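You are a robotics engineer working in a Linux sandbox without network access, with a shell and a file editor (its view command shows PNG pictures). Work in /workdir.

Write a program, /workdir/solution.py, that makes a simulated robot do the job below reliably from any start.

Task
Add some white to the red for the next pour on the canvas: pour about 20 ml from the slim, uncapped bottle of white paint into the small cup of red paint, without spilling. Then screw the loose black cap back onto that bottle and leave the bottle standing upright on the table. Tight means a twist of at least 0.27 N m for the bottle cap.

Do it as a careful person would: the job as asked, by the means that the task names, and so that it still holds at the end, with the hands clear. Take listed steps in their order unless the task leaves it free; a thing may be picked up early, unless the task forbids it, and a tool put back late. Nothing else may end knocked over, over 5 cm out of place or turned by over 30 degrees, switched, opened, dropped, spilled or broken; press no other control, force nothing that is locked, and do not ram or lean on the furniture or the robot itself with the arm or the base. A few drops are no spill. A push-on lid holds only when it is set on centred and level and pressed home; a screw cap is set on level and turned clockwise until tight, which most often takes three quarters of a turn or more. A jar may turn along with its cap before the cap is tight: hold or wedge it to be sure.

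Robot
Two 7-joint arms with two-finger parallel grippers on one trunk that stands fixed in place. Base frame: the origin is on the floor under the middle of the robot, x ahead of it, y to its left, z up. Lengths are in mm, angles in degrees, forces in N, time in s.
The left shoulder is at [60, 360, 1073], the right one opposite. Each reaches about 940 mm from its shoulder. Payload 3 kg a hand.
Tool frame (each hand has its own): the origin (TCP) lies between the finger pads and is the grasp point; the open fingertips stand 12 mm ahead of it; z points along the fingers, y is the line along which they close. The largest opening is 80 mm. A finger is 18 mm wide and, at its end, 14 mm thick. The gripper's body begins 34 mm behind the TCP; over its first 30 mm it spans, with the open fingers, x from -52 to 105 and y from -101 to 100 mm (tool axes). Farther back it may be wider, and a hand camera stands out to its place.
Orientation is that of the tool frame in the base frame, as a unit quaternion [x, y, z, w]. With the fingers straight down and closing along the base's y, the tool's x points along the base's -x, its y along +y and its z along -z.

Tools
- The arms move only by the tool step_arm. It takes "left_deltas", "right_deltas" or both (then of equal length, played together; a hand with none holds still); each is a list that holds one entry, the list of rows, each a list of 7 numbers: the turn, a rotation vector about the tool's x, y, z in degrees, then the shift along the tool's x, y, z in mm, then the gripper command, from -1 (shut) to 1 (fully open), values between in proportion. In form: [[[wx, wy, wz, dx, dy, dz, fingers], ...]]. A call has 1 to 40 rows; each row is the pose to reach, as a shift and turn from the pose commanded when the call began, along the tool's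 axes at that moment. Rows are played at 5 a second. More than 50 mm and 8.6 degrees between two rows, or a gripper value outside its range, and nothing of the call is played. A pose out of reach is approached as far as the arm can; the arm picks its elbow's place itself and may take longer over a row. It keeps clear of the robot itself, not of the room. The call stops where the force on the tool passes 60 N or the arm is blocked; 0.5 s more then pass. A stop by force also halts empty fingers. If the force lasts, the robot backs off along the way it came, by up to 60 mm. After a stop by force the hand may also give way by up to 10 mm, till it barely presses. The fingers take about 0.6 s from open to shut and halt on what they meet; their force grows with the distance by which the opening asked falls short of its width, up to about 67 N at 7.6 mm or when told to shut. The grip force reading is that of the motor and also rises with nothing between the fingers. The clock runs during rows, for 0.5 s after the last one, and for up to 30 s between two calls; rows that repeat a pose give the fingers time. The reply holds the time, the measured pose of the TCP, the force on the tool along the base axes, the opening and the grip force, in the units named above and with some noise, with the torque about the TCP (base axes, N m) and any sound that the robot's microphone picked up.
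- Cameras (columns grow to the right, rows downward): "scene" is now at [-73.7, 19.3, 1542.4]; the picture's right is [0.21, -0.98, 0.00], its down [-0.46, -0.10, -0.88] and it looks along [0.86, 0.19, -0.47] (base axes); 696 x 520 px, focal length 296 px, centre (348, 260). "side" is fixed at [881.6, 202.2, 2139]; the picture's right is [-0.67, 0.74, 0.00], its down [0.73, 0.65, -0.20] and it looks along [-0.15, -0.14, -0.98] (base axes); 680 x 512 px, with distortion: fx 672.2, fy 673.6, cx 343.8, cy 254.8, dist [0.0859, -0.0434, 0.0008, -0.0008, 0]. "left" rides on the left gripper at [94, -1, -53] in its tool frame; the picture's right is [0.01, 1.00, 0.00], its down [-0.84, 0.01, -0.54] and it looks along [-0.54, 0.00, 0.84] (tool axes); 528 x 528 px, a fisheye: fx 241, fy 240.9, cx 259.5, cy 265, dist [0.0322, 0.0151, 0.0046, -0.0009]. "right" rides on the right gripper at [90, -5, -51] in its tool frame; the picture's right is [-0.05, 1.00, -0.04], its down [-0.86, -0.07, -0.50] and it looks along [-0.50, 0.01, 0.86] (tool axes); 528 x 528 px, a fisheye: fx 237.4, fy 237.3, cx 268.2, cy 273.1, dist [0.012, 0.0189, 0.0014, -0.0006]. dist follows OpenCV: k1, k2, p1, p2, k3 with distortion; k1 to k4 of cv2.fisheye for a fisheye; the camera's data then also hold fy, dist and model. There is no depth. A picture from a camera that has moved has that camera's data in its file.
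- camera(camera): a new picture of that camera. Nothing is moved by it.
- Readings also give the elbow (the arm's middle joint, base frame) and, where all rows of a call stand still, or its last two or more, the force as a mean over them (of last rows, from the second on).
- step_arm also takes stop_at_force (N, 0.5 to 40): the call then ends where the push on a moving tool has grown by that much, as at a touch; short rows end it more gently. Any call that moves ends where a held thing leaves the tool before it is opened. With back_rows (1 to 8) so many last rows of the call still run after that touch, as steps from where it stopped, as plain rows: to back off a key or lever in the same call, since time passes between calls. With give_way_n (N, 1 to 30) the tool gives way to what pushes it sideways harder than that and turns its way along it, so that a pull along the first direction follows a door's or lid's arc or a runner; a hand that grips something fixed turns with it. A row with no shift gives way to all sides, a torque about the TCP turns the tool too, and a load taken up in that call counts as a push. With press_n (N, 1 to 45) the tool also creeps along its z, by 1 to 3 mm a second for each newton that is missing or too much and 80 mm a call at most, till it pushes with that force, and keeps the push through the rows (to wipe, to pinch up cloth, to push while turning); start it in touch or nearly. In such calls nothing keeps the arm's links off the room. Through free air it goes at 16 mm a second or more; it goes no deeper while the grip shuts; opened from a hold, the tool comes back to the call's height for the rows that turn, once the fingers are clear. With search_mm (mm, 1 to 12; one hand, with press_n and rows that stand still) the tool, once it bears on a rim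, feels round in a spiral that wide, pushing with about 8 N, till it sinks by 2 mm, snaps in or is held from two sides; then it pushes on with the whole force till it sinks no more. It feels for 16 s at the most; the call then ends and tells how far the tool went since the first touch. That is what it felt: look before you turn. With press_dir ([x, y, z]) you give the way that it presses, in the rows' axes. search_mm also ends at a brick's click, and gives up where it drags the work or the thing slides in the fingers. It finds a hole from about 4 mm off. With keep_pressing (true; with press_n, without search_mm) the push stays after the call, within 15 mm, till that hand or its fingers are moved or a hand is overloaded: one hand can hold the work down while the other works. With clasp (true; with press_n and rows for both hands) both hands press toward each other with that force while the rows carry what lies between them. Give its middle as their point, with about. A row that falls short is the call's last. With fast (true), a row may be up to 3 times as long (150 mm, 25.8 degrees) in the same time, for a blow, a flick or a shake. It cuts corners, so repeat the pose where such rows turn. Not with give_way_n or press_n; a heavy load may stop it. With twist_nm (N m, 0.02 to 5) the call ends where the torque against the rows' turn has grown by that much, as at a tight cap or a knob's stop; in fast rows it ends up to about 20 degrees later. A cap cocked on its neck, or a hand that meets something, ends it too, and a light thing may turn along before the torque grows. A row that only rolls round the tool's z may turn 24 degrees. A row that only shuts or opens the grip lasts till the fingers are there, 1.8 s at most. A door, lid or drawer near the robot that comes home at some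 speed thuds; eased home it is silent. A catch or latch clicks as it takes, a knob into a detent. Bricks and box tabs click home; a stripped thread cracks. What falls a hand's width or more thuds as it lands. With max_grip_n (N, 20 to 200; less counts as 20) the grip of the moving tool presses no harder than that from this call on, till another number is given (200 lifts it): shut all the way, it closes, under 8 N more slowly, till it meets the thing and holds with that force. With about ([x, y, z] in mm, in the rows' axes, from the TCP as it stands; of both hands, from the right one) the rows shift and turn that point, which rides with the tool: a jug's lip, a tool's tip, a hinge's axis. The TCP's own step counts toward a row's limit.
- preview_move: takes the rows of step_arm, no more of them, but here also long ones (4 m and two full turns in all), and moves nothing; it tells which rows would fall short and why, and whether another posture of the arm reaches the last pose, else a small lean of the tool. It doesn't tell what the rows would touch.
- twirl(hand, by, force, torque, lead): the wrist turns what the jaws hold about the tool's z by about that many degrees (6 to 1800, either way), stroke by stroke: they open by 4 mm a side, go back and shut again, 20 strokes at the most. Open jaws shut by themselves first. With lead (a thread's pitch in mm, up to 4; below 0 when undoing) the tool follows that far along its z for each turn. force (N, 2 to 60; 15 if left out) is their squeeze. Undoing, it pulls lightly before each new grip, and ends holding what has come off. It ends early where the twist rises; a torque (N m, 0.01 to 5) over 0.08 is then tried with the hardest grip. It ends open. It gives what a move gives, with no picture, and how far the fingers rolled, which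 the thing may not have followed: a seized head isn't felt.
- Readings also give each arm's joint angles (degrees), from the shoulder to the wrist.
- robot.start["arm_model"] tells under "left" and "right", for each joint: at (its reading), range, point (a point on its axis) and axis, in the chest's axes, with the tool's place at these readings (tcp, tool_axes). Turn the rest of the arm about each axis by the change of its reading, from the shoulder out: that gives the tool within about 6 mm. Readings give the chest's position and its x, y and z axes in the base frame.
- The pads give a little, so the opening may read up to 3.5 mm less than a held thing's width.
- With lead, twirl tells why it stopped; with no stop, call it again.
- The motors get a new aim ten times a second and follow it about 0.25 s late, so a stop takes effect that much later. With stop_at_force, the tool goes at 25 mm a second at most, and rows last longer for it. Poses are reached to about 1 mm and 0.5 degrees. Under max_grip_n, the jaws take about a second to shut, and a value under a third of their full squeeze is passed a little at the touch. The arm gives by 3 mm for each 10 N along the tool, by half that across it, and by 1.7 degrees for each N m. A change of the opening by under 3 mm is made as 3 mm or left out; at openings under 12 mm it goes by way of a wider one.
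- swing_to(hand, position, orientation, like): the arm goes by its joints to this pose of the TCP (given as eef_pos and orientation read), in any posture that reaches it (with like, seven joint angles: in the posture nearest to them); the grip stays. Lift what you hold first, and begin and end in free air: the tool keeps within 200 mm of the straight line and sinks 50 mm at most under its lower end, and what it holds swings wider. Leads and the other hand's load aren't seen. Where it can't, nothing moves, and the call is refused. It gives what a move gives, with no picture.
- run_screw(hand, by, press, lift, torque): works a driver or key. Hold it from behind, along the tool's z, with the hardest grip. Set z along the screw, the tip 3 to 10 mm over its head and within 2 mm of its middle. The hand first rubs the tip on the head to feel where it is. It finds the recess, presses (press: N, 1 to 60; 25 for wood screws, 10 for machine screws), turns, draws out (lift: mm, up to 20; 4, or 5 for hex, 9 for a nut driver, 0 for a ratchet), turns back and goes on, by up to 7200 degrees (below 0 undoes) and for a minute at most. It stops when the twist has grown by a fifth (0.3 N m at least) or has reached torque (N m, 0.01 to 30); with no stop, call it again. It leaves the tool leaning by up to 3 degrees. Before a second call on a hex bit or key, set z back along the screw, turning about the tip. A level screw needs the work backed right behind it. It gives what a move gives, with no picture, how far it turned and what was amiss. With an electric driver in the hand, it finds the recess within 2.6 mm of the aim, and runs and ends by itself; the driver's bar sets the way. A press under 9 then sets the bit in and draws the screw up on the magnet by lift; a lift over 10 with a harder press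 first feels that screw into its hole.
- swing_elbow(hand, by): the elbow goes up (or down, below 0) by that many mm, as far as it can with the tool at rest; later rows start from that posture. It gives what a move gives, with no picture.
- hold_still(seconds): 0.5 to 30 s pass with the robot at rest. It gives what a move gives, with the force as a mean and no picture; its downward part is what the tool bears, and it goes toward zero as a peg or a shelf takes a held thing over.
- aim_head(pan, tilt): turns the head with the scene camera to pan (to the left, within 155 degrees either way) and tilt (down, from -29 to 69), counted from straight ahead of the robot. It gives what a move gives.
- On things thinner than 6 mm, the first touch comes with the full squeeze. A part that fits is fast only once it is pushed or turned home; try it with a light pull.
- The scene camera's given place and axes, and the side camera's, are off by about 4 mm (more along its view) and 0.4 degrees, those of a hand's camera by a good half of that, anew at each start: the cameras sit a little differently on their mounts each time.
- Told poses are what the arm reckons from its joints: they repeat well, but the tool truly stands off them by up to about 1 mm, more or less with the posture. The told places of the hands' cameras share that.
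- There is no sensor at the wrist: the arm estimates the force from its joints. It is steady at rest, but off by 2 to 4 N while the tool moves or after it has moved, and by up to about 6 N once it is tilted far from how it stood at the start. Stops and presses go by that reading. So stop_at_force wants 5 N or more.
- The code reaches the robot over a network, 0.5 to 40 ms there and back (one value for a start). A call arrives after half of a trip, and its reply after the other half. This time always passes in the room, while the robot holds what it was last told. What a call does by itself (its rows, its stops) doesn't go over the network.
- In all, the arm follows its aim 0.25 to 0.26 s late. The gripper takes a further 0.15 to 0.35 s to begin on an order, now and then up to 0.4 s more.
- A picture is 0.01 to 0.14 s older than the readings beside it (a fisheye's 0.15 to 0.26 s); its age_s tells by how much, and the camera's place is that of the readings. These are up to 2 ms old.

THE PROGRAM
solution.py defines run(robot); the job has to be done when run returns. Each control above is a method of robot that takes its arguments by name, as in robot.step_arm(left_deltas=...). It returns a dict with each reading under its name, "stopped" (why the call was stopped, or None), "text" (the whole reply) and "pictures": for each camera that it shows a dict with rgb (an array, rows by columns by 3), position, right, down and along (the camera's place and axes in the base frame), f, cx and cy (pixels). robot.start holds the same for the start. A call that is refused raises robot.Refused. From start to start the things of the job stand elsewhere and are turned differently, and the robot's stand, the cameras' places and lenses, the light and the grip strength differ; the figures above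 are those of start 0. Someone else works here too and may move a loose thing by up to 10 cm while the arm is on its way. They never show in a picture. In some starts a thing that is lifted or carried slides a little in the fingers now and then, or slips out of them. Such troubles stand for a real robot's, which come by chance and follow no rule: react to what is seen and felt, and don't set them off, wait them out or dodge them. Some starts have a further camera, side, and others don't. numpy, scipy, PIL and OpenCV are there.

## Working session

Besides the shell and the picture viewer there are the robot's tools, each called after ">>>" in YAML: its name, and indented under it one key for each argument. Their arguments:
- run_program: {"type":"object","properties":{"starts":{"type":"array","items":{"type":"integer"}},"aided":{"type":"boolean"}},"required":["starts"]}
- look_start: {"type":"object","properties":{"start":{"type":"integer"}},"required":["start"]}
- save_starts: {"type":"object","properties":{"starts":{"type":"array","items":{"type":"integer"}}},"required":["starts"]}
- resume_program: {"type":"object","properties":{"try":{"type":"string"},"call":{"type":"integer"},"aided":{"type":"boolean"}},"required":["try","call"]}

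Start 0 reads:
time_s: 0.0
left_eef_pos: [498.3, 362.7, 1126.0]
left_orientation: [0.003, 1.0, 0.001, -0.001]
left_force: [0.0, 0.0, 0.0]
left_torque: [0.0, 0.0, 0.0]
left_finger_gap: 80.0
left_finger_force: 0.0
left_joint angles: [0.6, -21.1, -0.8, 132.7, -0.4, 68.5, -0.3]
left_elbow: [23.0, 362.1, 1397.0]
right_eef_pos: [611.5, -212.8, 1100.1]
right_orientation: [0.0, 1.0, 0.0, -0.001]
right_force: [0.0, 0.0, 0.0]
right_torque: [0.0, 0.0, 0.0]
right_finger_gap: 80.0
right_finger_force: 0.1
right_joint angles: [10.3, 2.9, 4.7, 110.6, -0.2, 66.7, 15.1]
right_elbow: [154.9, -336.0, 1383.9]
chest position: [0.1, -0.1, 1073.1]
chest axes: [[1.0, 0.0, 0.0], [0.0, 1.0, 0.0], [0.0, 0.0, 1.0]]
head pan, tilt: [12.1, 27.9]
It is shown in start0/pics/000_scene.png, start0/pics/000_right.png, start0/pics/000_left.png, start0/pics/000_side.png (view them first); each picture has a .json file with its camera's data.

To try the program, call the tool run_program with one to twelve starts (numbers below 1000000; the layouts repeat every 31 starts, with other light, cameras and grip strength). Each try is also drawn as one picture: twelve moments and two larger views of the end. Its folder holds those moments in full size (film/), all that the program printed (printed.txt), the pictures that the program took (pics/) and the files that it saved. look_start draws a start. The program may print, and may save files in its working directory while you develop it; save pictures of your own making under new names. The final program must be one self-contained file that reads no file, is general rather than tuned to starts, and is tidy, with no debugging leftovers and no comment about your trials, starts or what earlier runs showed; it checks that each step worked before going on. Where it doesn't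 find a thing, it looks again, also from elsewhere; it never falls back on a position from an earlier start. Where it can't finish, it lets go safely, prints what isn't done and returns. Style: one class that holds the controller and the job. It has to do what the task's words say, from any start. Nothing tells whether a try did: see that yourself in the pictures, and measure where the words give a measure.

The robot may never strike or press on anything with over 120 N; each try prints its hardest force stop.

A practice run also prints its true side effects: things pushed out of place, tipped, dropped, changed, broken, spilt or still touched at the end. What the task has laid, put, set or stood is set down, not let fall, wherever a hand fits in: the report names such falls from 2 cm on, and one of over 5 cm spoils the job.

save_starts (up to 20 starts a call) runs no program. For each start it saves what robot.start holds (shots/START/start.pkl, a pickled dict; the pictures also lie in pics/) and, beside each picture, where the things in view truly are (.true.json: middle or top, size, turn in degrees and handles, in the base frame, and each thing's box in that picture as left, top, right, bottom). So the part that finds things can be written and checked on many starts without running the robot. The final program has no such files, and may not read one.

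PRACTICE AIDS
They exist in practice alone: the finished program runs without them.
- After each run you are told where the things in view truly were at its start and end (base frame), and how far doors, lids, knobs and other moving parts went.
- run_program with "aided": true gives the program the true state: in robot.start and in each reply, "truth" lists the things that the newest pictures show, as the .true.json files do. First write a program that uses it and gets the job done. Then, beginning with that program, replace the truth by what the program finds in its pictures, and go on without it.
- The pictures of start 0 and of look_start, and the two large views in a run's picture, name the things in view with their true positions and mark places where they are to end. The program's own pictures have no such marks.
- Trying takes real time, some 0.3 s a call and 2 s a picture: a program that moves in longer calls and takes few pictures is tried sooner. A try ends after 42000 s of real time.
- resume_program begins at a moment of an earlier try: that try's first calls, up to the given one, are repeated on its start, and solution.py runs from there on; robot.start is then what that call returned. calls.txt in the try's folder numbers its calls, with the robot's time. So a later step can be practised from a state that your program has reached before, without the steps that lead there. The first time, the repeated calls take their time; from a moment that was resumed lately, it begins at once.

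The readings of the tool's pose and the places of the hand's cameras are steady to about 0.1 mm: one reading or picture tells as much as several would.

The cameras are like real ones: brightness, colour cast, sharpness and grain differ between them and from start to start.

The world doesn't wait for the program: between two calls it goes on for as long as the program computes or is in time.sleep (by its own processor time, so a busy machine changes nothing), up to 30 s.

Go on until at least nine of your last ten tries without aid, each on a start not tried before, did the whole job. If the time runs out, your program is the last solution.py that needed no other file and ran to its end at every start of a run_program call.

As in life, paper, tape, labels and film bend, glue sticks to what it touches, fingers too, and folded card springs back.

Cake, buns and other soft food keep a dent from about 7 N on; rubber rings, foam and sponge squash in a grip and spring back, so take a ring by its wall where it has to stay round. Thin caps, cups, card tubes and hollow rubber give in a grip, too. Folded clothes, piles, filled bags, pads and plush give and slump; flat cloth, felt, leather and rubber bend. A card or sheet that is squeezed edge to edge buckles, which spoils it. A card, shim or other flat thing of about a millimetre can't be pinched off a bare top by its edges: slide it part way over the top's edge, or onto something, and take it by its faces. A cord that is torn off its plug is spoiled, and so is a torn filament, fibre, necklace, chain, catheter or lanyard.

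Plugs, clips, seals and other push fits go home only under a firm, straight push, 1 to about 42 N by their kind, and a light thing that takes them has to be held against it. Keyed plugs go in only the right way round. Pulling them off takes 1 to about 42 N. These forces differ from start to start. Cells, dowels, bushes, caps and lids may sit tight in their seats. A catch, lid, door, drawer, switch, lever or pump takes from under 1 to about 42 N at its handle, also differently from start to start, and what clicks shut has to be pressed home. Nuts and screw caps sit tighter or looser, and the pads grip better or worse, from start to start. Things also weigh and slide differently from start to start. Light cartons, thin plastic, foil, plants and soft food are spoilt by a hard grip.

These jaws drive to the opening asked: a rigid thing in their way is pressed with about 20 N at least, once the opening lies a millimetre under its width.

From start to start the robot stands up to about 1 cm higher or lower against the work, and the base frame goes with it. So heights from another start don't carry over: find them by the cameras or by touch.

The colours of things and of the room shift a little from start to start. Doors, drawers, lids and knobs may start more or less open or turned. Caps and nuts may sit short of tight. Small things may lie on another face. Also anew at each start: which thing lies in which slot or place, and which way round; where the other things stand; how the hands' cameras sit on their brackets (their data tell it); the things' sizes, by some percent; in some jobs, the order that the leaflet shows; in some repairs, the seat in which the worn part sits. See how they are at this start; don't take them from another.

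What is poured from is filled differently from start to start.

```bash
cd /workdir; ls -laR . | head -50; cat start0/pics/*.json; nproc; free -g; python3 -c "import cv2, scipy, numpy; print(cv2.__version__, scipy.__version__, numpy.__version__)"
```

```text
.:
total 16
drwxr-xr-x  4 agent agent 4096 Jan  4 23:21 .
drwxr-xr-x 22 root  root  4096 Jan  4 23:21 ..
drwxr-xr-x  2 agent agent 4096 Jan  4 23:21 pics
drwxr-xr-x  3 agent agent 4096 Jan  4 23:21 start0

./pics:
total 8
drwxr-xr-x 2 agent agent 4096 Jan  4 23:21 .
drwxr-xr-x 4 agent agent 4096 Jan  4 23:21 ..

./start0:
total 12
drwxr-xr-x 3 agent agent 4096 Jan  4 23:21 .
drwxr-xr-x 4 agent agent 4096 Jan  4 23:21 ..
drwxr-xr-x 2 agent agent 4096 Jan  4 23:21 pics

./start0/pics:
total 1748
drwxr-xr-x 2 agent agent   4096 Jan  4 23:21 .
drwxr-xr-x 3 agent agent   4096 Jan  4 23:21 ..
-rw-r--r-- 1 agent agent    269 Jan  1  1970 000_left.json
-rw-r--r-- 1 agent agent 356339 Jan  1  1970 000_left.png
-rw-r--r-- 1 agent agent    271 Jan  1  1970 000_right.json
-rw-r--r-- 1 agent agent 421964 Jan  1  1970 000_right.png
-rw-r--r-- 1 agent agent    194 Jan  1  1970 000_scene.json
-rw-r--r-- 1 agent agent 525360 Jan  1  1970 000_scene.png
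-rw-r--r-- 1 agent agent    273 Jan  1  1970 000_side.json
-rw-r--r-- 1 agent agent 451691 Jan  1  1970 000_side.png
{"position": [405.4, 361.6, 1178.4], "right": [-0.0068, 1.0, -0.004], "down": [0.8443, 0.0078, 0.5358], "along": [0.5358, 0.0002, -0.8443], "f": 241.0, "cx": 259.5, "cy": 265.0, "fy": 240.9, "dist": [0.0322, 0.0151, 0.0046, -0.0009], "model": "fisheye", "age_s": 0.248}{"position": [523.5, -217.3, 1149.5], "right": [0.0555, 0.9977, 0.0391], "down": [0.8629, -0.0677, 0.5007], "along": [0.5022, 0.0059, -0.8647], "f": 237.4, "cx": 268.2, "cy": 273.1, "fy": 237.3, "dist": [0.012, 0.0189, 0.0014, -0.0006], "model": "fisheye", "age_s": 0.19}{"position": [-73.7, 19.3, 1542.4], "right": [0.2095, -0.9778, 0.0], "down": [-0.4579, -0.0981, -0.8836], "along": [0.864, 0.1851, -0.4683], "f": 295.8, "cx": 348.0, "cy": 260.0, "age_s": 0.037}{"position": [881.6, 202.2, 2139.0], "right": [-0.667, 0.745, 0.0], "down": [0.7296, 0.6532, -0.2026], "along": [-0.1509, -0.1351, -0.9793], "f": 672.2, "cx": 343.8, "cy": 254.8, "fy": 673.6, "dist": [0.0859, -0.0434, 0.0008, -0.0008, 0], "model": "radial", "age_s": 0.029}2
               total        used        free      shared  buff/cache   available
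Mem:               3           0           3           0           0           3
Swap:              0           0           0
4.12.0 1.16.1 2.3.5
```

View /workdir/start0/pics/000_scene.png

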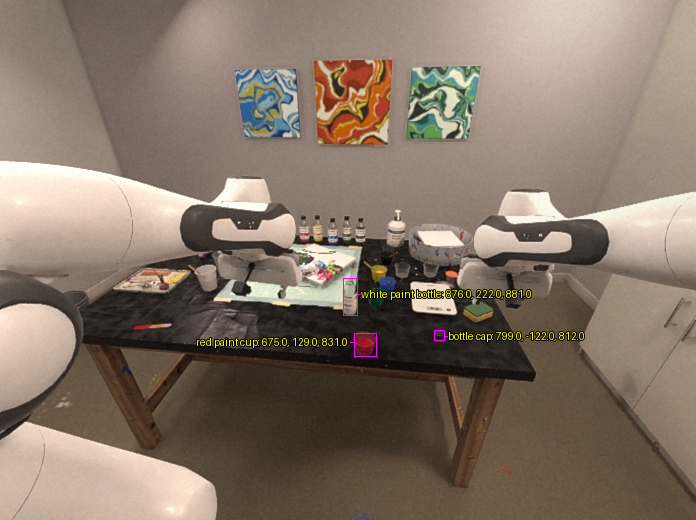

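View /workdir/start0/pics/000_right.png

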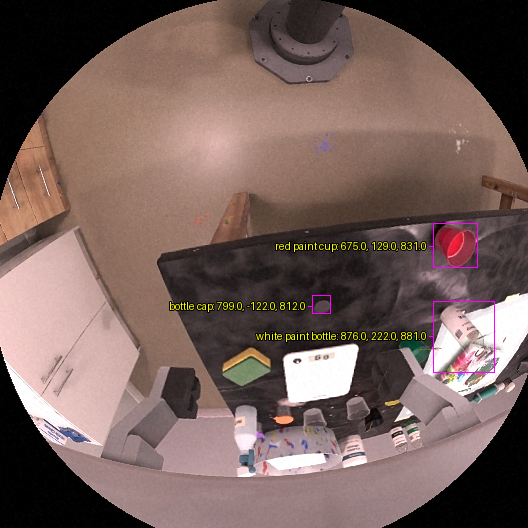

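View /workdir/start0/pics/000_left.png

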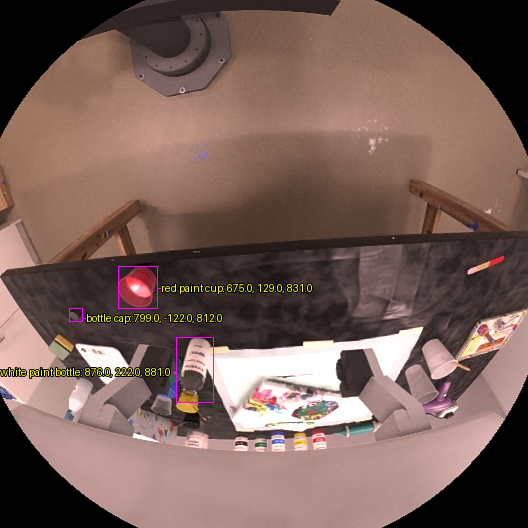

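View /workdir/start0/pics/000_side.png

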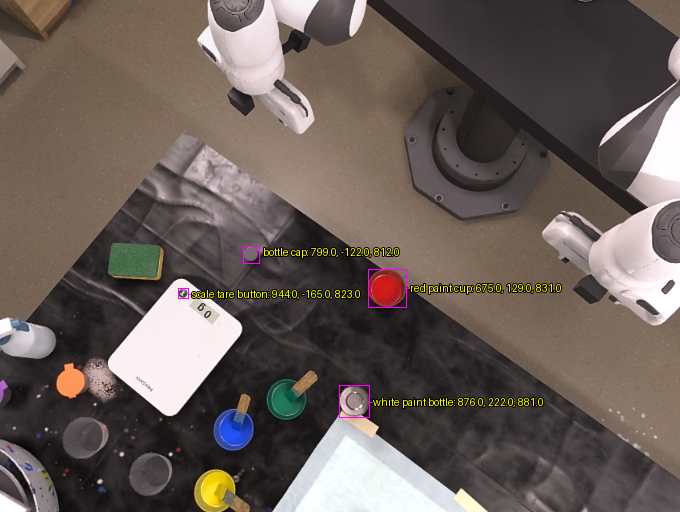

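>>> save_starts:
  starts: [0,1,2,3,4,5,6,7,8,9,10,11,12,13,14,15,16,17,18,19]

```text
shots/0: start.pkl, pics/000_scene.true.json, pics/000_right.true.json, pics/000_left.true.json, pics/000_side.true.json
shots/1: start.pkl, pics/000_scene.true.json, pics/000_right.true.json, pics/000_left.true.json, pics/000_side.true.json
shots/2: start.pkl, pics/000_scene.true.json, pics/000_right.true.json, pics/000_left.true.json, pics/000_side.true.json
shots/3: start.pkl, pics/000_scene.true.json, pics/000_right.true.json, pics/000_left.true.json, pics/000_side.true.json
shots/4: start.pkl, pics/000_scene.true.json, pics/000_right.true.json, pics/000_left.true.json, pics/000_side.true.json
shots/5: start.pkl, pics/000_scene.true.json, pics/000_right.true.json, pics/000_left.true.json, pics/000_side.true.json
shots/6: start.pkl, pics/000_scene.true.json, pics/000_right.true.json, pics/000_left.true.json, pics/000_side.true.json
shots/7: start.pkl, pics/000_scene.true.json, pics/000_right.true.json, pics/000_left.true.json, pics/000_side.true.json
shots/8: start.pkl, pics/000_scene.true.json, pics/000_right.true.json, pics/000_left.true.json, pics/000_side.true.json
shots/9: start.pkl, pics/000_scene.true.json, pics/000_right.true.json, pics/000_left.true.json, pics/000_side.true.json
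shots/10: start.pkl, pics/000_scene.true.json, pics/000_right.true.json, pics/000_left.true.json, pics/000_side.true.json
shots/11: start.pkl, pics/000_scene.true.json, pics/000_right.true.json, pics/000_left.true.json, pics/000_side.true.json
shots/12: start.pkl, pics/000_scene.true.json, pics/000_right.true.json, pics/000_left.true.json, pics/000_side.true.json
shots/13: start.pkl, pics/000_scene.true.json, pics/000_right.true.json, pics/000_left.true.json, pics/000_side.true.json
shots/14: start.pkl, pics/000_scene.true.json, pics/000_right.true.json, pics/000_left.true.json, pics/000_side.true.json
shots/15: start.pkl, pics/000_scene.true.json, pics/000_right.true.json, pics/000_left.true.json, pics/000_side.true.json
shots/16: start.pkl, pics/000_scene.true.json, pics/000_right.true.json, pics/000_left.true.json, pics/000_side.true.json
shots/17: start.pkl, pics/000_scene.true.json, pics/000_right.true.json, pics/000_left.true.json, pics/000_side.true.json
shots/18: start.pkl, pics/000_scene.true.json, pics/000_right.true.json, pics/000_left.true.json, pics/000_side.true.json
shots/19: start.pkl, pics/000_scene.true.json, pics/000_right.true.json, pics/000_left.true.json, pics/000_side.true.json
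```

```bash
cd /workdir; ls shots/0 shots/0/pics; for f in shots/0/pics/*.true.json; do echo $f; cat $f; echo; done; python3 -c "
import pickle
s=pickle.load(open('shots/0/start.pkl','rb'))
for k,v in s.items():
    if k=='pictures':
        for c,p in v.items(): print(c,{a:(b.shape if a=='rgb' else b) for a,b in p.items()})
    else: print(k,':',v)
"
```

```text
shots/0:
pics
start.pkl

shots/0/pics:
000_left.json
000_left.png
000_left.true.json
000_right.json
000_right.png
000_right.true.json
000_scene.json
000_scene.png
000_scene.true.json
000_side.json
000_side.png
000_side.true.json
shots/0/pics/000_left.true.json
{"time_s": 0.0, "things": [{"name": "white paint bottle", "centre": [876.0, 222.0, 881.0], "size": [54.0, 54.0, 153.0], "yaw": -102.0, "tilt": 0, "foot_top_z": [804.0, 957.0], "box": [176, 337, 213, 402]}, {"name": "red paint cup", "centre": [675.0, 129.0, 831.0], "size": [70.0, 70.0, 52.0], "yaw": 165.0, "tilt": 0, "foot_top_z": [804.0, 857.0], "box": [118, 266, 157, 308]}, {"name": "bottle cap", "centre": [799.0, -122.0, 812.0], "size": [31.0, 31.0, 16.0], "yaw": -59.0, "tilt": 0, "foot_top_z": [804.0, 820.0], "box": [69, 308, 82, 321]}, {"name": "scale tare button", "centre": [944.0, -165.0, 823.0], "handles": [[944.0, -165.0, 825.0]], "moves": "slides", "axis": [0.0, 0.0, -1.0], "now": -0.0, "shut_open": [0.0, 2.0]}]}
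shots/0/pics/000_right.true.json
{"time_s": 0.0, "things": [{"name": "white paint bottle", "centre": [876.0, 222.0, 881.0], "size": [54.0, 54.0, 153.0], "yaw": -102.0, "tilt": 0, "foot_top_z": [804.0, 957.0], "box": [433, 301, 494, 372]}, {"name": "red paint cup", "centre": [675.0, 129.0, 831.0], "size": [70.0, 70.0, 52.0], "yaw": 165.0, "tilt": 0, "foot_top_z": [804.0, 857.0], "box": [433, 223, 477, 267]}, {"name": "bottle cap", "centre": [799.0, -122.0, 812.0], "size": [31.0, 31.0, 16.0], "yaw": -59.0, "tilt": 0, "foot_top_z": [804.0, 820.0], "box": [312, 295, 330, 313]}, {"name": "scale tare button", "centre": [944.0, -165.0, 823.0], "handles": [[944.0, -165.0, 825.0]], "moves": "slides", "axis": [0.0, 0.0, -1.0], "now": -0.0, "shut_open": [0.0, 2.0]}]}
shots/0/pics/000_scene.true.json
{"time_s": 0.0, "things": [{"name": "white paint bottle", "centre": [876.0, 222.0, 881.0], "size": [54.0, 54.0, 153.0], "yaw": -102.0, "tilt": 0, "foot_top_z": [804.0, 957.0], "box": [343, 278, 357, 315]}, {"name": "red paint cup", "centre": [675.0, 129.0, 831.0], "size": [70.0, 70.0, 52.0], "yaw": 165.0, "tilt": 0, "foot_top_z": [804.0, 857.0], "box": [354, 333, 376, 356]}, {"name": "bottle cap", "centre": [799.0, -122.0, 812.0], "size": [31.0, 31.0, 16.0], "yaw": -59.0, "tilt": 0, "foot_top_z": [804.0, 820.0], "box": [434, 330, 444, 340]}, {"name": "scale tare button", "centre": [944.0, -165.0, 823.0], "handles": [[944.0, -165.0, 825.0]], "moves": "slides", "axis": [0.0, 0.0, -1.0], "now": -0.0, "shut_open": [0.0, 2.0]}]}
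shots/0/pics/000_side.true.json
{"time_s": 0.0, "things": [{"name": "white paint bottle", "centre": [876.0, 222.0, 881.0], "size": [54.0, 54.0, 153.0], "yaw": -102.0, "tilt": 0, "foot_top_z": [804.0, 957.0], "box": [339, 385, 369, 417]}, {"name": "red paint cup", "centre": [675.0, 129.0, 831.0], "size": [70.0, 70.0, 52.0], "yaw": 165.0, "tilt": 0, "foot_top_z": [804.0, 857.0], "box": [368, 269, 406, 307]}, {"name": "bottle cap", "centre": [799.0, -122.0, 812.0], "size": [31.0, 31.0, 16.0], "yaw": -59.0, "tilt": 0, "foot_top_z": [804.0, 820.0], "box": [243, 246, 259, 263]}, {"name": "scale tare button", "centre": [944.0, -165.0, 823.0], "handles": [[944.0, -165.0, 825.0]], "moves": "slides", "axis": [0.0, 0.0, -1.0], "now": -0.0, "shut_open": [0.0, 2.0], "box": [178, 288, 188, 298]}]}
stopped : None
text : time_s: 0.0
left_eef_pos: [498.3, 362.7, 1126.0]
left_orientation: [0.003, 1.0, 0.001, -0.001]
left_force: [0.0, 0.0, 0.0]
left_torque: [0.0, 0.0, 0.0]
left_finger_gap: 80.0
left_finger_force: 0.0
left_joint angles: [0.6, -21.1, -0.8, 132.7, -0.4, 68.5, -0.3]
left_elbow: [23.0, 362.1, 1397.0]
right_eef_pos: [611.5, -212.8, 1100.1]
right_orientation: [0.0, 1.0, 0.0, -0.001]
right_force: [0.0, 0.0, 0.0]
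right_torque: [0.0, 0.0, 0.0]
right_finger_gap: 80.0
right_finger_force: 0.1
right_joint angles: [10.3, 2.9, 4.7, 110.6, -0.2, 66.7, 15.1]
right_elbow: [154.9, -336.0, 1383.9]
chest position: [0.1, -0.1, 1073.1]
chest axes: [[1.0, 0.0, 0.0], [0.0, 1.0, 0.0], [0.0, 0.0, 1.0]]
head pan, tilt: [12.1, 27.9]
time_s : 0.0
left_eef_pos : [498.3, 362.7, 1126.0]
left_orientation : [0.003, 1.0, 0.001, -0.001]
left_force : [0.0, 0.0, 0.0]
left_torque : [0.0, 0.0, 0.0]
left_finger_gap : 80.0
left_finger_force : 0.0
left_joint angles : [0.6, -21.1, -0.8, 132.7, -0.4, 68.5, -0.3]
left_elbow : [23.0, 362.1, 1397.0]
right_eef_pos : [611.5, -212.8, 1100.1]
right_orientation : [0.0, 1.0, 0.0, -0.001]
right_force : [0.0, 0.0, 0.0]
right_torque : [0.0, 0.0, 0.0]
right_finger_gap : 80.0
right_finger_force : 0.1
right_joint angles : [10.3, 2.9, 4.7, 110.6, -0.2, 66.7, 15.1]
right_elbow : [154.9, -336.0, 1383.9]
chest position : [0.1, -0.1, 1073.1]
chest axes : [[1.0, 0.0, 0.0], [0.0, 1.0, 0.0], [0.0, 0.0, 1.0]]
head pan, tilt : [12.1, 27.9]
scene {'position': array([ -73.7,   19.3, 1542.4]), 'right': array([ 0.2095, -0.9778,  0.    ]), 'down': array([-0.4579, -0.0981, -0.8836]), 'along': array([ 0.864 ,  0.1851, -0.4683]), 'f': 295.8, 'cx': 348.0, 'cy': 260.0, 'age_s': 0.037, 'rgb': (520, 696, 3)}
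right {'position': array([ 523.5, -217.3, 1149.5]), 'right': array([0.0555, 0.9977, 0.0391]), 'down': array([ 0.8629, -0.0677,  0.5007]), 'along': array([ 0.5022,  0.0059, -0.8647]), 'f': 237.4, 'cx': 268.2, 'cy': 273.1, 'fy': 237.3, 'dist': array([ 0.012 ,  0.0189,  0.0014, -0.0006]), 'model': 'fisheye', 'age_s': 0.19, 'rgb': (528, 528, 3)}
left {'position': array([ 405.4,  361.6, 1178.4]), 'right': array([-0.0068,  1.    , -0.004 ]), 'down': array([0.8443, 0.0078, 0.5358]), 'along': array([ 5.358e-01,  2.000e-04, -8.443e-01]), 'f': 241.0, 'cx': 259.5, 'cy': 265.0, 'fy': 240.9, 'dist': array([ 0.0322,  0.0151,  0.0046, -0.0009]), 'model': 'fisheye', 'age_s': 0.248, 'rgb': (528, 528, 3)}
side {'position': array([ 881.6,  202.2, 2139. ]), 'right': array([-0.667,  0.745,  0.   ]), 'down': array([ 0.7296,  0.6532, -0.2026]), 'along': array([-0.1509, -0.1351, -0.9793]), 'f': 672.2, 'cx': 343.8, 'cy': 254.8, 'fy': 673.6, 'dist': array([ 0.0859, -0.0434,  0.0008, -0.0008,  0.    ]), 'model': 'radial', 'age_s': 0.029, 'rgb': (512, 680, 3)}
arm_model : {'left': {'at': [0.58, -21.14, -0.82, 132.7, -0.43, 68.49, -0.3], 'range': [[-164.0, 164.0], [-99.0, 99.0], [-164.0, 164.0], [6.0, 174.0], [-164.0, 164.0], [-33.0, 179.0], [-209.0, 119.0]], 'point': [[60.0, 360.0, 0.0], [60.0, 360.0, 0.0], [-54.0, 361.2, 294.7], [23.0, 361.6, 324.5], [410.4, 362.4, 260.1], [410.4, 362.4, 260.1], [498.3, 362.7, 153.0]], 'axis': [[0.0, 0.0, -1.0], [0.0102, 0.9999, 0.0], [0.3606, -0.0037, -0.9327], [-0.0031, 1.0, -0.0051], [-0.93, -0.001, 0.3675], [-0.0004, 1.0, 0.0018], [0.001, -0.0018, 1.0]], 'slides': [False, False, False, False, False, False, False], 'tcp': [498.2, 362.8, 53.0], 'tool_axes': [[-1.0, 0.0048, 0.001], [0.0048, 1.0, 0.0018], [-0.001, 0.0018, -1.0]]}, 'right': {'at': [10.35, 2.87, 4.67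, 110.59, -0.22, 66.67, 15.11], 'range': [[-164.0, 164.0], [-99.0, 99.0], [-164.0, 164.0], [6.0, 174.0], [-164.0, 164.0], [-33.0, 179.0], [-209.0, 119.0]], 'point': [[60.0, -360.0, 0.0], [60.0, -360.0, 0.0], [75.6, -357.2, 315.6], [155.2, -335.8, 311.5], [527.0, -235.7, 234.3], [527.0, -235.7, 234.3], [611.8, -212.8, 127.1]], 'axis': [[0.0, 0.0, 1.0], [-0.1796, 0.9837, 0.0], [0.0493, 0.009, 0.9987], [-0.2591, 0.9659, 0.0041], [0.8856, 0.2392, -0.398], [-0.2606, 0.9655, 0.0005], [-0.0022, -0.0001, -1.0]], 'slides': [False, False, False, False, False, False, False], 'tcp': [611.5, -212.8, 27.1], 'tool_axes': [[-1.0, 0.0002, 0.0022], [0.0002, 1.0, -0.0001], [-0.0022, -0.0001, -1.0]]}}
```

>>> save_starts:
  starts: [20,21,22,23,24,25,26,27,28,29,30]

```text
shots/20: start.pkl, pics/000_scene.true.json, pics/000_right.true.json, pics/000_left.true.json, pics/000_side.true.json
shots/21: start.pkl, pics/000_scene.true.json, pics/000_right.true.json, pics/000_left.true.json, pics/000_side.true.json
shots/22: start.pkl, pics/000_scene.true.json, pics/000_right.true.json, pics/000_left.true.json, pics/000_side.true.json
shots/23: start.pkl, pics/000_scene.true.json, pics/000_right.true.json, pics/000_left.true.json, pics/000_side.true.json
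shots/24: start.pkl, pics/000_scene.true.json, pics/000_right.true.json, pics/000_left.true.json, pics/000_side.true.json
shots/25: start.pkl, pics/000_scene.true.json, pics/000_right.true.json, pics/000_left.true.json, pics/000_side.true.json
shots/26: start.pkl, pics/000_scene.true.json, pics/000_right.true.json, pics/000_left.true.json, pics/000_side.true.json
shots/27: start.pkl, pics/000_scene.true.json, pics/000_right.true.json, pics/000_left.true.json, pics/000_side.true.json
shots/28: start.pkl, pics/000_scene.true.json, pics/000_right.true.json, pics/000_left.true.json, pics/000_side.true.json
shots/29: start.pkl, pics/000_scene.true.json, pics/000_right.true.json, pics/000_left.true.json, pics/000_side.true.json
shots/30: start.pkl, pics/000_scene.true.json, pics/000_right.true.json, pics/000_left.true.json, pics/000_side.true.json
```

```bash
cd /workdir; cat > summ.py <<'E'
import json,glob,pickle,sys,os
for i in sorted(int(d) for d in os.listdir('shots')):
    T={}
    for f in glob.glob(f'shots/{i}/pics/*.true.json'):
        for t in json.load(open(f))['things']:
            T.setdefault(t['name'],t)
    s=pickle.load(open(f'shots/{i}/start.pkl','rb'))
    o=f'{i:2d} '+('S' if 'side' in s['pictures'] else ' ')
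    for n in ['white paint bottle','red paint cup','bottle cap']:
        t=T.get(n)
        if t: o+=f" | {[int(x) for x in t['centre'][:2]]} {[int(x) for x in t['size']]} t{t['tilt']} {[int(x) for x in t['foot_top_z']]}"
        else: o+=' | none'
    o+=str(T.get('scale tare button',{}).get('centre'))+str(set(T)-{'white paint bottle','red paint cup','bottle cap','scale tare button'})
    print(o)
    print('      ',s['left_eef_pos'],s['right_eef_pos'],s['head pan, tilt'],s['chest position'],{c:(p['rgb'].shape[:2],p['f']) for c,p in s['pictures'].items()})
E
python3 summ.py
```

```text
 0 S | [876, 222] [54, 54, 153] t0 [804, 957] | [675, 129] [70, 70, 52] t0 [804, 857] | [799, -122] [31, 31, 16] t0 [804, 820][944.0, -165.0, 823.0]set()
       [498.3, 362.7, 1126.0] [611.5, -212.8, 1100.1] [12.1, 27.9] [0.1, -0.1, 1073.1] {'scene': ((520, 696), 295.8), 'right': ((528, 528), 237.4), 'left': ((528, 528), 241.0), 'side': ((512, 680), 672.2)}
 1 S | [742, -71] [54, 54, 153] t0 [808, 961] | [703, 223] [70, 70, 52] t0 [808, 861] | [755, -220] [31, 31, 16] t0 [808, 824][890.0, -234.0, 827.0]set()
       [495.5, 149.2, 1143.0] [595.0, -270.2, 1125.9] [-3.1, 48.3] [0.1, 0.2, 1072.8] {'scene': ((520, 696), 307.9), 'right': ((528, 528), 229.6), 'left': ((528, 528), 241.9), 'side': ((512, 680), 574.1)}
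 2 S | [828, 34] [54, 54, 153] t0 [803, 956] | [752, 157] [70, 70, 52] t0 [803, 855] | [745, -256] [31, 31, 16] t0 [803, 819]Noneset()
       [620.9, 305.4, 1093.1] [565.5, -265.0, 1179.3] [-15.4, 42.1] [0.0, 0.1, 1073.1] {'scene': ((520, 696), 330.8), 'right': ((528, 528), 256.4), 'left': ((528, 528), 234.4), 'side': ((512, 680), 692.6)}
 3 S | [762, -169] [54, 54, 153] t0 [793, 946] | [869, -4] [70, 70, 52] t0 [793, 846] | noneNoneset()
       [661.2, 193.0, 1128.8] [446.6, -332.3, 1184.9] [-19.4, 39.4] [-0.1, -0.0, 1073.1] {'scene': ((520, 696), 273.5), 'right': ((528, 528), 242.2), 'left': ((528, 528), 233.7), 'side': ((512, 680), 699.5)}
 4 S | [759, 28] [54, 54, 153] t0 [803, 956] | [885, 422] [70, 70, 52] t0 [803, 856] | noneNoneset()
       [624.8, 290.0, 1180.9] [525.7, -147.7, 1184.1] [18.4, 37.7] [-0.1, 0.0, 1073.1] {'scene': ((520, 696), 310.3), 'right': ((528, 528), 245.9), 'left': ((528, 528), 234.8), 'side': ((512, 680), 592.6)}
 5 S | [677, 175] [54, 54, 153] t0 [807, 960] | [873, 321] [70, 70, 52] t0 [807, 859] | [767, -137] [31, 31, 16] t0 [807, 823]Noneset()
       [539.3, 428.4, 1182.8] [538.8, -105.7, 1176.2] [1.1, 40.0] [0.0, -0.1, 1072.9] {'scene': ((520, 696), 337.6), 'right': ((528, 528), 247.3), 'left': ((528, 528), 235.2), 'side': ((512, 680), 608.7)}
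 6 S | [757, 182] [54, 54, 153] t0 [807, 960] | [781, 342] [70, 70, 52] t0 [807, 859] | noneNoneset()
       [452.7, 346.2, 1106.2] [480.6, -67.7, 1199.9] [-1.5, 36.5] [0.1, -0.0, 1072.9] {'scene': ((520, 696), 314.3), 'right': ((528, 528), 220.3), 'left': ((528, 528), 233.9), 'side': ((512, 680), 544.4)}
 7 S | [716, -233] [54, 54, 153] t0 [793, 946] | [903, 112] [70, 70, 52] t0 [793, 846] | noneNoneset()
       [661.6, 133.2, 1127.8] [537.9, -361.6, 1161.7] [7.5, 28.2] [-0.1, 0.0, 1072.9] {'scene': ((520, 696), 288.5), 'right': ((528, 528), 228.9), 'left': ((528, 528), 234.0), 'side': ((512, 680), 603.1)}
 8 S | [818, -37] [54, 54, 153] t0 [809, 962] | [742, 174] [70, 70, 52] t0 [809, 861] | [811, -190] [31, 31, 16] t0 [809, 825]Noneset()
       [655.3, 236.6, 1187.7] [612.2, -301.9, 1110.8] [-3.6, 44.2] [0.1, 0.1, 1072.9] {'scene': ((520, 696), 320.9), 'right': ((528, 528), 218.3), 'left': ((528, 528), 228.9), 'side': ((512, 680), 569.6)}
 9 S | [826, -55] [54, 54, 153] t0 [803, 956] | [770, 282] [70, 70, 52] t0 [803, 856] | [752, -156] [31, 31, 16] t0 [803, 819]Noneset()
       [529.9, 212.4, 1160.8] [581.8, -302.8, 1189.7] [1.9, 30.0] [0.1, -0.2, 1073.1] {'scene': ((520, 696), 274.2), 'right': ((528, 528), 226.8), 'left': ((528, 528), 247.7), 'side': ((512, 680), 580.1)}
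10 S | [669, -193] [54, 54, 153] t0 [792, 945] | [818, 386] [70, 70, 52] t0 [792, 844] | [769, -160] [31, 31, 16] t0 [792, 808]Noneset()
       [538.2, 162.8, 1169.4] [532.9, -326.1, 1146.1] [-1.7, 47.6] [0.1, -0.1, 1073.0] {'scene': ((520, 696), 344.5), 'right': ((528, 528), 223.9), 'left': ((528, 528), 216.7), 'side': ((512, 680), 538.8)}
11 S | [710, 51] [54, 54, 153] t0 [795, 948] | [793, 80] [70, 70, 52] t0 [795, 847] | [765, -193] [31, 31, 16] t0 [795, 811][883.0, -123.0, 814.0]set()
       [614.5, 267.0, 1159.1] [632.1, -273.6, 1092.9] [16.2, 34.0] [-0.1, -0.1, 1072.9] {'scene': ((520, 696), 276.9), 'right': ((528, 528), 242.2), 'left': ((528, 528), 234.5), 'side': ((512, 680), 685.7)}
12 S | [808, 111] [54, 54, 153] t0 [798, 951] | [765, 22] [70, 70, 52] t0 [798, 851] | noneNoneset()
       [472.5, 202.3, 1138.0] [569.4, -222.5, 1144.4] [16.1, 38.0] [-0.0, -0.1, 1073.0] {'scene': ((520, 696), 333.0), 'right': ((528, 528), 244.8), 'left': ((528, 528), 234.3), 'side': ((512, 680), 699.5)}
13 S | [711, -131] [54, 54, 153] t0 [805, 958] | [744, 317] [70, 70, 52] t0 [805, 858] | [770, -233] [31, 31, 16] t0 [805, 821]Noneset()
       [497.0, 149.0, 1181.7] [484.2, -318.6, 1140.8] [15.6, 36.2] [-0.1, 0.0, 1073.1] {'scene': ((520, 696), 338.7), 'right': ((528, 528), 228.1), 'left': ((528, 528), 225.6), 'side': ((512, 680), 502.8)}
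14 S | [801, 96] [54, 54, 153] t0 [794, 947] | [749, 210] [70, 70, 52] t0 [794, 846] | [826, -101] [31, 31, 16] t0 [794, 810]Noneset()
       [499.0, 262.6, 1125.4] [499.3, -174.1, 1092.4] [8.1, 43.7] [0.1, 0.1, 1073.1] {'scene': ((520, 696), 269.6), 'right': ((528, 528), 233.8), 'left': ((528, 528), 220.9), 'side': ((512, 680), 665.5)}
15 S | [818, -110] [54, 54, 153] t0 [800, 953] | [742, 118] [70, 70, 52] t0 [800, 852] | [752, -261] [31, 31, 16] t0 [800, 816]Noneset()
       [556.8, 170.3, 1183.2] [450.7, -277.8, 1135.7] [-3.8, 29.4] [-0.0, 0.1, 1072.9] {'scene': ((520, 696), 326.9), 'right': ((528, 528), 227.8), 'left': ((528, 528), 222.1), 'side': ((512, 680), 692.6)}
16 S | [755, -153] [54, 54, 153] t0 [791, 944] | [837, 156] [70, 70, 52] t0 [791, 844] | [768, -226] [31, 31, 16] t0 [791, 807]None{'green-tipped stir stick', 'green paint cup'}
       [595.0, 125.4, 1085.6] [500.7, -277.8, 1122.8] [2.6, 27.0] [-0.0, 0.1, 1073.1] {'scene': ((520, 696), 271.4), 'right': ((528, 528), 223.2), 'left': ((528, 528), 229.5), 'side': ((512, 680), 679.0)}
17 S | [859, 78] [54, 54, 153] t0 [796, 949] | [726, 388] [70, 70, 52] t0 [796, 848] | [787, -158] [31, 31, 16] t0 [796, 812]Noneset()
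       [594.6, 345.1, 1181.2] [508.3, -146.2, 1113.9] [0.1, 38.0] [-0.1, 0.1, 1073.0] {'scene': ((520, 696), 300.1), 'right': ((528, 528), 236.8), 'left': ((528, 528), 246.4), 'side': ((512, 680), 582.5)}
18 S | [690, -167] [54, 54, 153] t0 [799, 952] | [819, 66] [70, 70, 52] t0 [799, 852] | [758, -187] [31, 31, 16] t0 [799, 815]Noneset()
       [526.6, 162.1, 1180.3] [589.2, -367.1, 1117.0] [-1.3, 34.6] [0.1, -0.1, 1073.1] {'scene': ((520, 696), 355.2), 'right': ((528, 528), 216.0), 'left': ((528, 528), 241.3), 'side': ((512, 680), 699.5)}
19 S | [727, -183] [54, 54, 153] t0 [803, 956] | [828, 115] [70, 70, 52] t0 [803, 856] | [731, -261] [31, 31, 16] t0 [803, 819]Noneset()
       [332.8, 44.5, 1175.7] [612.3, -324.4, 1168.3] [-18.0, 36.3] [-0.1, 0.0, 1073.0] {'scene': ((520, 696), 322.7), 'right': ((528, 528), 214.8), 'left': ((528, 528), 223.4), 'side': ((512, 680), 604.7)}
20 S | [848, 112] [54, 54, 153] t0 [802, 955] | [832, 350] [70, 70, 52] t0 [802, 855] | [856, -118] [31, 31, 16] t0 [802, 818]Noneset()
       [565.1, 365.4, 1144.9] [631.3, -165.7, 1136.4] [12.6, 27.0] [-0.2, 0.1, 1072.9] {'scene': ((520, 696), 270.8), 'right': ((528, 528), 227.1), 'left': ((528, 528), 233.3), 'side': ((512, 680), 706.5)}
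21 S | [710, -7] [54, 54, 153] t0 [804, 957] | [846, 377] [70, 70, 52] t0 [804, 857] | [772, -77] [31, 31, 16] t0 [804, 820]Noneset()
       [506.8, 201.9, 1159.7] [667.4, -160.6, 1184.1] [16.0, 47.5] [0.1, -0.1, 1073.0] {'scene': ((520, 696), 286.8), 'right': ((528, 528), 233.0), 'left': ((528, 528), 211.1), 'side': ((512, 680), 620.4)}
22 S | [799, 94] [54, 54, 153] t0 [797, 950] | [776, 346] [70, 70, 52] t0 [797, 850] | [780, -131] [31, 31, 16] t0 [797, 813]Noneset()
       [469.0, 283.9, 1101.9] [544.1, -207.1, 1143.5] [8.0, 47.2] [0.2, 0.0, 1073.1] {'scene': ((520, 696), 312.3), 'right': ((528, 528), 234.9), 'left': ((528, 528), 241.6), 'side': ((512, 680), 552.7)}
23 S | [683, 20] [54, 54, 153] t0 [802, 955] | [829, 52] [70, 70, 52] t0 [802, 854] | [819, -139] [31, 31, 16] t0 [802, 818]Noneset()
       [600.7, 240.2, 1127.4] [623.6, -297.3, 1175.5] [-0.8, 40.3] [-0.0, -0.0, 1073.0] {'scene': ((520, 696), 351.2), 'right': ((528, 528), 219.9), 'left': ((528, 528), 229.8), 'side': ((512, 680), 685.7)}
24 S | [788, -104] [54, 54, 153] t0 [799, 952] | [849, 63] [70, 70, 52] t0 [799, 852] | [776, -196] [31, 31, 16] t0 [799, 815]Noneset()
       [661.2, 195.4, 1154.3] [526.2, -248.6, 1174.8] [8.1, 26.1] [0.1, 0.1, 1073.0] {'scene': ((520, 696), 311.0), 'right': ((528, 528), 225.7), 'left': ((528, 528), 257.5), 'side': ((512, 680), 669.3)}
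25 S | [875, 30] [54, 54, 153] t0 [807, 960] | [726, 195] [70, 70, 52] t0 [807, 859] | [833, -131] [31, 31, 16] t0 [807, 823]Noneset()
       [646.2, 260.4, 1166.9] [586.4, -180.9, 1141.6] [9.0, 40.0] [0.1, 0.1, 1073.0] {'scene': ((520, 696), 328.5), 'right': ((528, 528), 223.2), 'left': ((528, 528), 247.4), 'side': ((512, 680), 692.6)}
26 S | [781, -7] [54, 54, 153] t0 [807, 960] | [789, 237] [70, 70, 52] t0 [807, 859] | [817, -281] [31, 31, 16] t0 [807, 823]Noneset()
       [602.9, 268.8, 1198.1] [561.3, -186.4, 1174.0] [-4.4, 26.6] [0.1, 0.0, 1073.0] {'scene': ((520, 696), 263.4), 'right': ((528, 528), 240.3), 'left': ((528, 528), 213.5), 'side': ((512, 680), 487.4)}
27 S | [778, -66] [54, 54, 153] t0 [795, 948] | [769, 34] [70, 70, 52] t0 [795, 848] | [786, -261] [31, 31, 16] t0 [795, 811]Noneset()
       [653.9, 230.1, 1154.8] [555.1, -251.2, 1187.9] [-20.7, 49.7] [0.1, -0.1, 1073.0] {'scene': ((520, 696), 285.6), 'right': ((528, 528), 237.0), 'left': ((528, 528), 236.8), 'side': ((512, 680), 706.5)}
28 S | [727, 5] [54, 54, 153] t0 [798, 951] | [742, 262] [70, 70, 52] t0 [798, 850] | [830, -172] [31, 31, 16] t0 [798, 814]Noneset()
       [513.2, 212.0, 1121.6] [547.2, -224.6, 1145.7] [7.2, 35.4] [-0.2, 0.0, 1073.0] {'scene': ((520, 696), 270.3), 'right': ((528, 528), 219.2), 'left': ((528, 528), 218.6), 'side': ((512, 680), 543.0)}
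29 S | [757, 56] [54, 54, 153] t0 [796, 949] | [753, 226] [70, 70, 52] t0 [796, 849] | noneNoneset()
       [493.5, 250.7, 1125.0] [542.2, -159.1, 1186.8] [-7.1, 45.0] [0.1, -0.1, 1072.8] {'scene': ((520, 696), 269.6), 'right': ((528, 528), 226.9), 'left': ((528, 528), 223.2), 'side': ((512, 680), 685.7)}
30 S | [790, -106] [54, 54, 153] t0 [802, 955] | [785, 93] [70, 70, 52] t0 [802, 854] | [797, -187] [31, 31, 16] t0 [802, 818]Noneset()
       [561.0, 224.0, 1136.5] [571.7, -357.6, 1110.9] [8.0, 32.4] [-0.1, 0.1, 1073.1] {'scene': ((520, 696), 355.8), 'right': ((528, 528), 223.2), 'left': ((528, 528), 236.5), 'side': ((512, 680), 677.5)}
```

```bash
cd /workdir; mkdir -p v; cat > mont.py <<'E'
import sys,cv2,numpy as np
def mont(ims,cols,out,labels=None):
    h=max(i.shape[0] for i in ims); w=max(i.shape[1] for i in ims)
    rows=(len(ims)+cols-1)//cols
    M=np.zeros((rows*h,cols*w,3),np.uint8)
    for k,i in enumerate(ims):
        r,c=divmod(k,cols)
        if i.ndim==2: i=np.dstack([i]*3)
        M[r*h:r*h+i.shape[0],c*w:c*w+i.shape[1]]=i
        if labels: cv2.putText(M,str(labels[k]),(c*w+4,r*h+16),0,0.5,(0,255,255),1)
    cv2.imwrite(out,M)
if __name__=='__main__':
    out=sys.argv[1]; cols=int(sys.argv[2])
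    mont([cv2.imread(f) for f in sys.argv[3:]],cols,out,[f[-28:] for f in sys.argv[3:]])
E
python3 mont.py v/a.png 3 shots/{1,2,3,4,5,6}/pics/000_scene.png; python3 mont.py v/b.png 3 shots/{1,2,3,4,5,6}/pics/000_side.png;  python3 mont.py v/c.png 3 shots/{1,2,3,4,5,6}/pics/000_right.png
```

```text
(no output)
```

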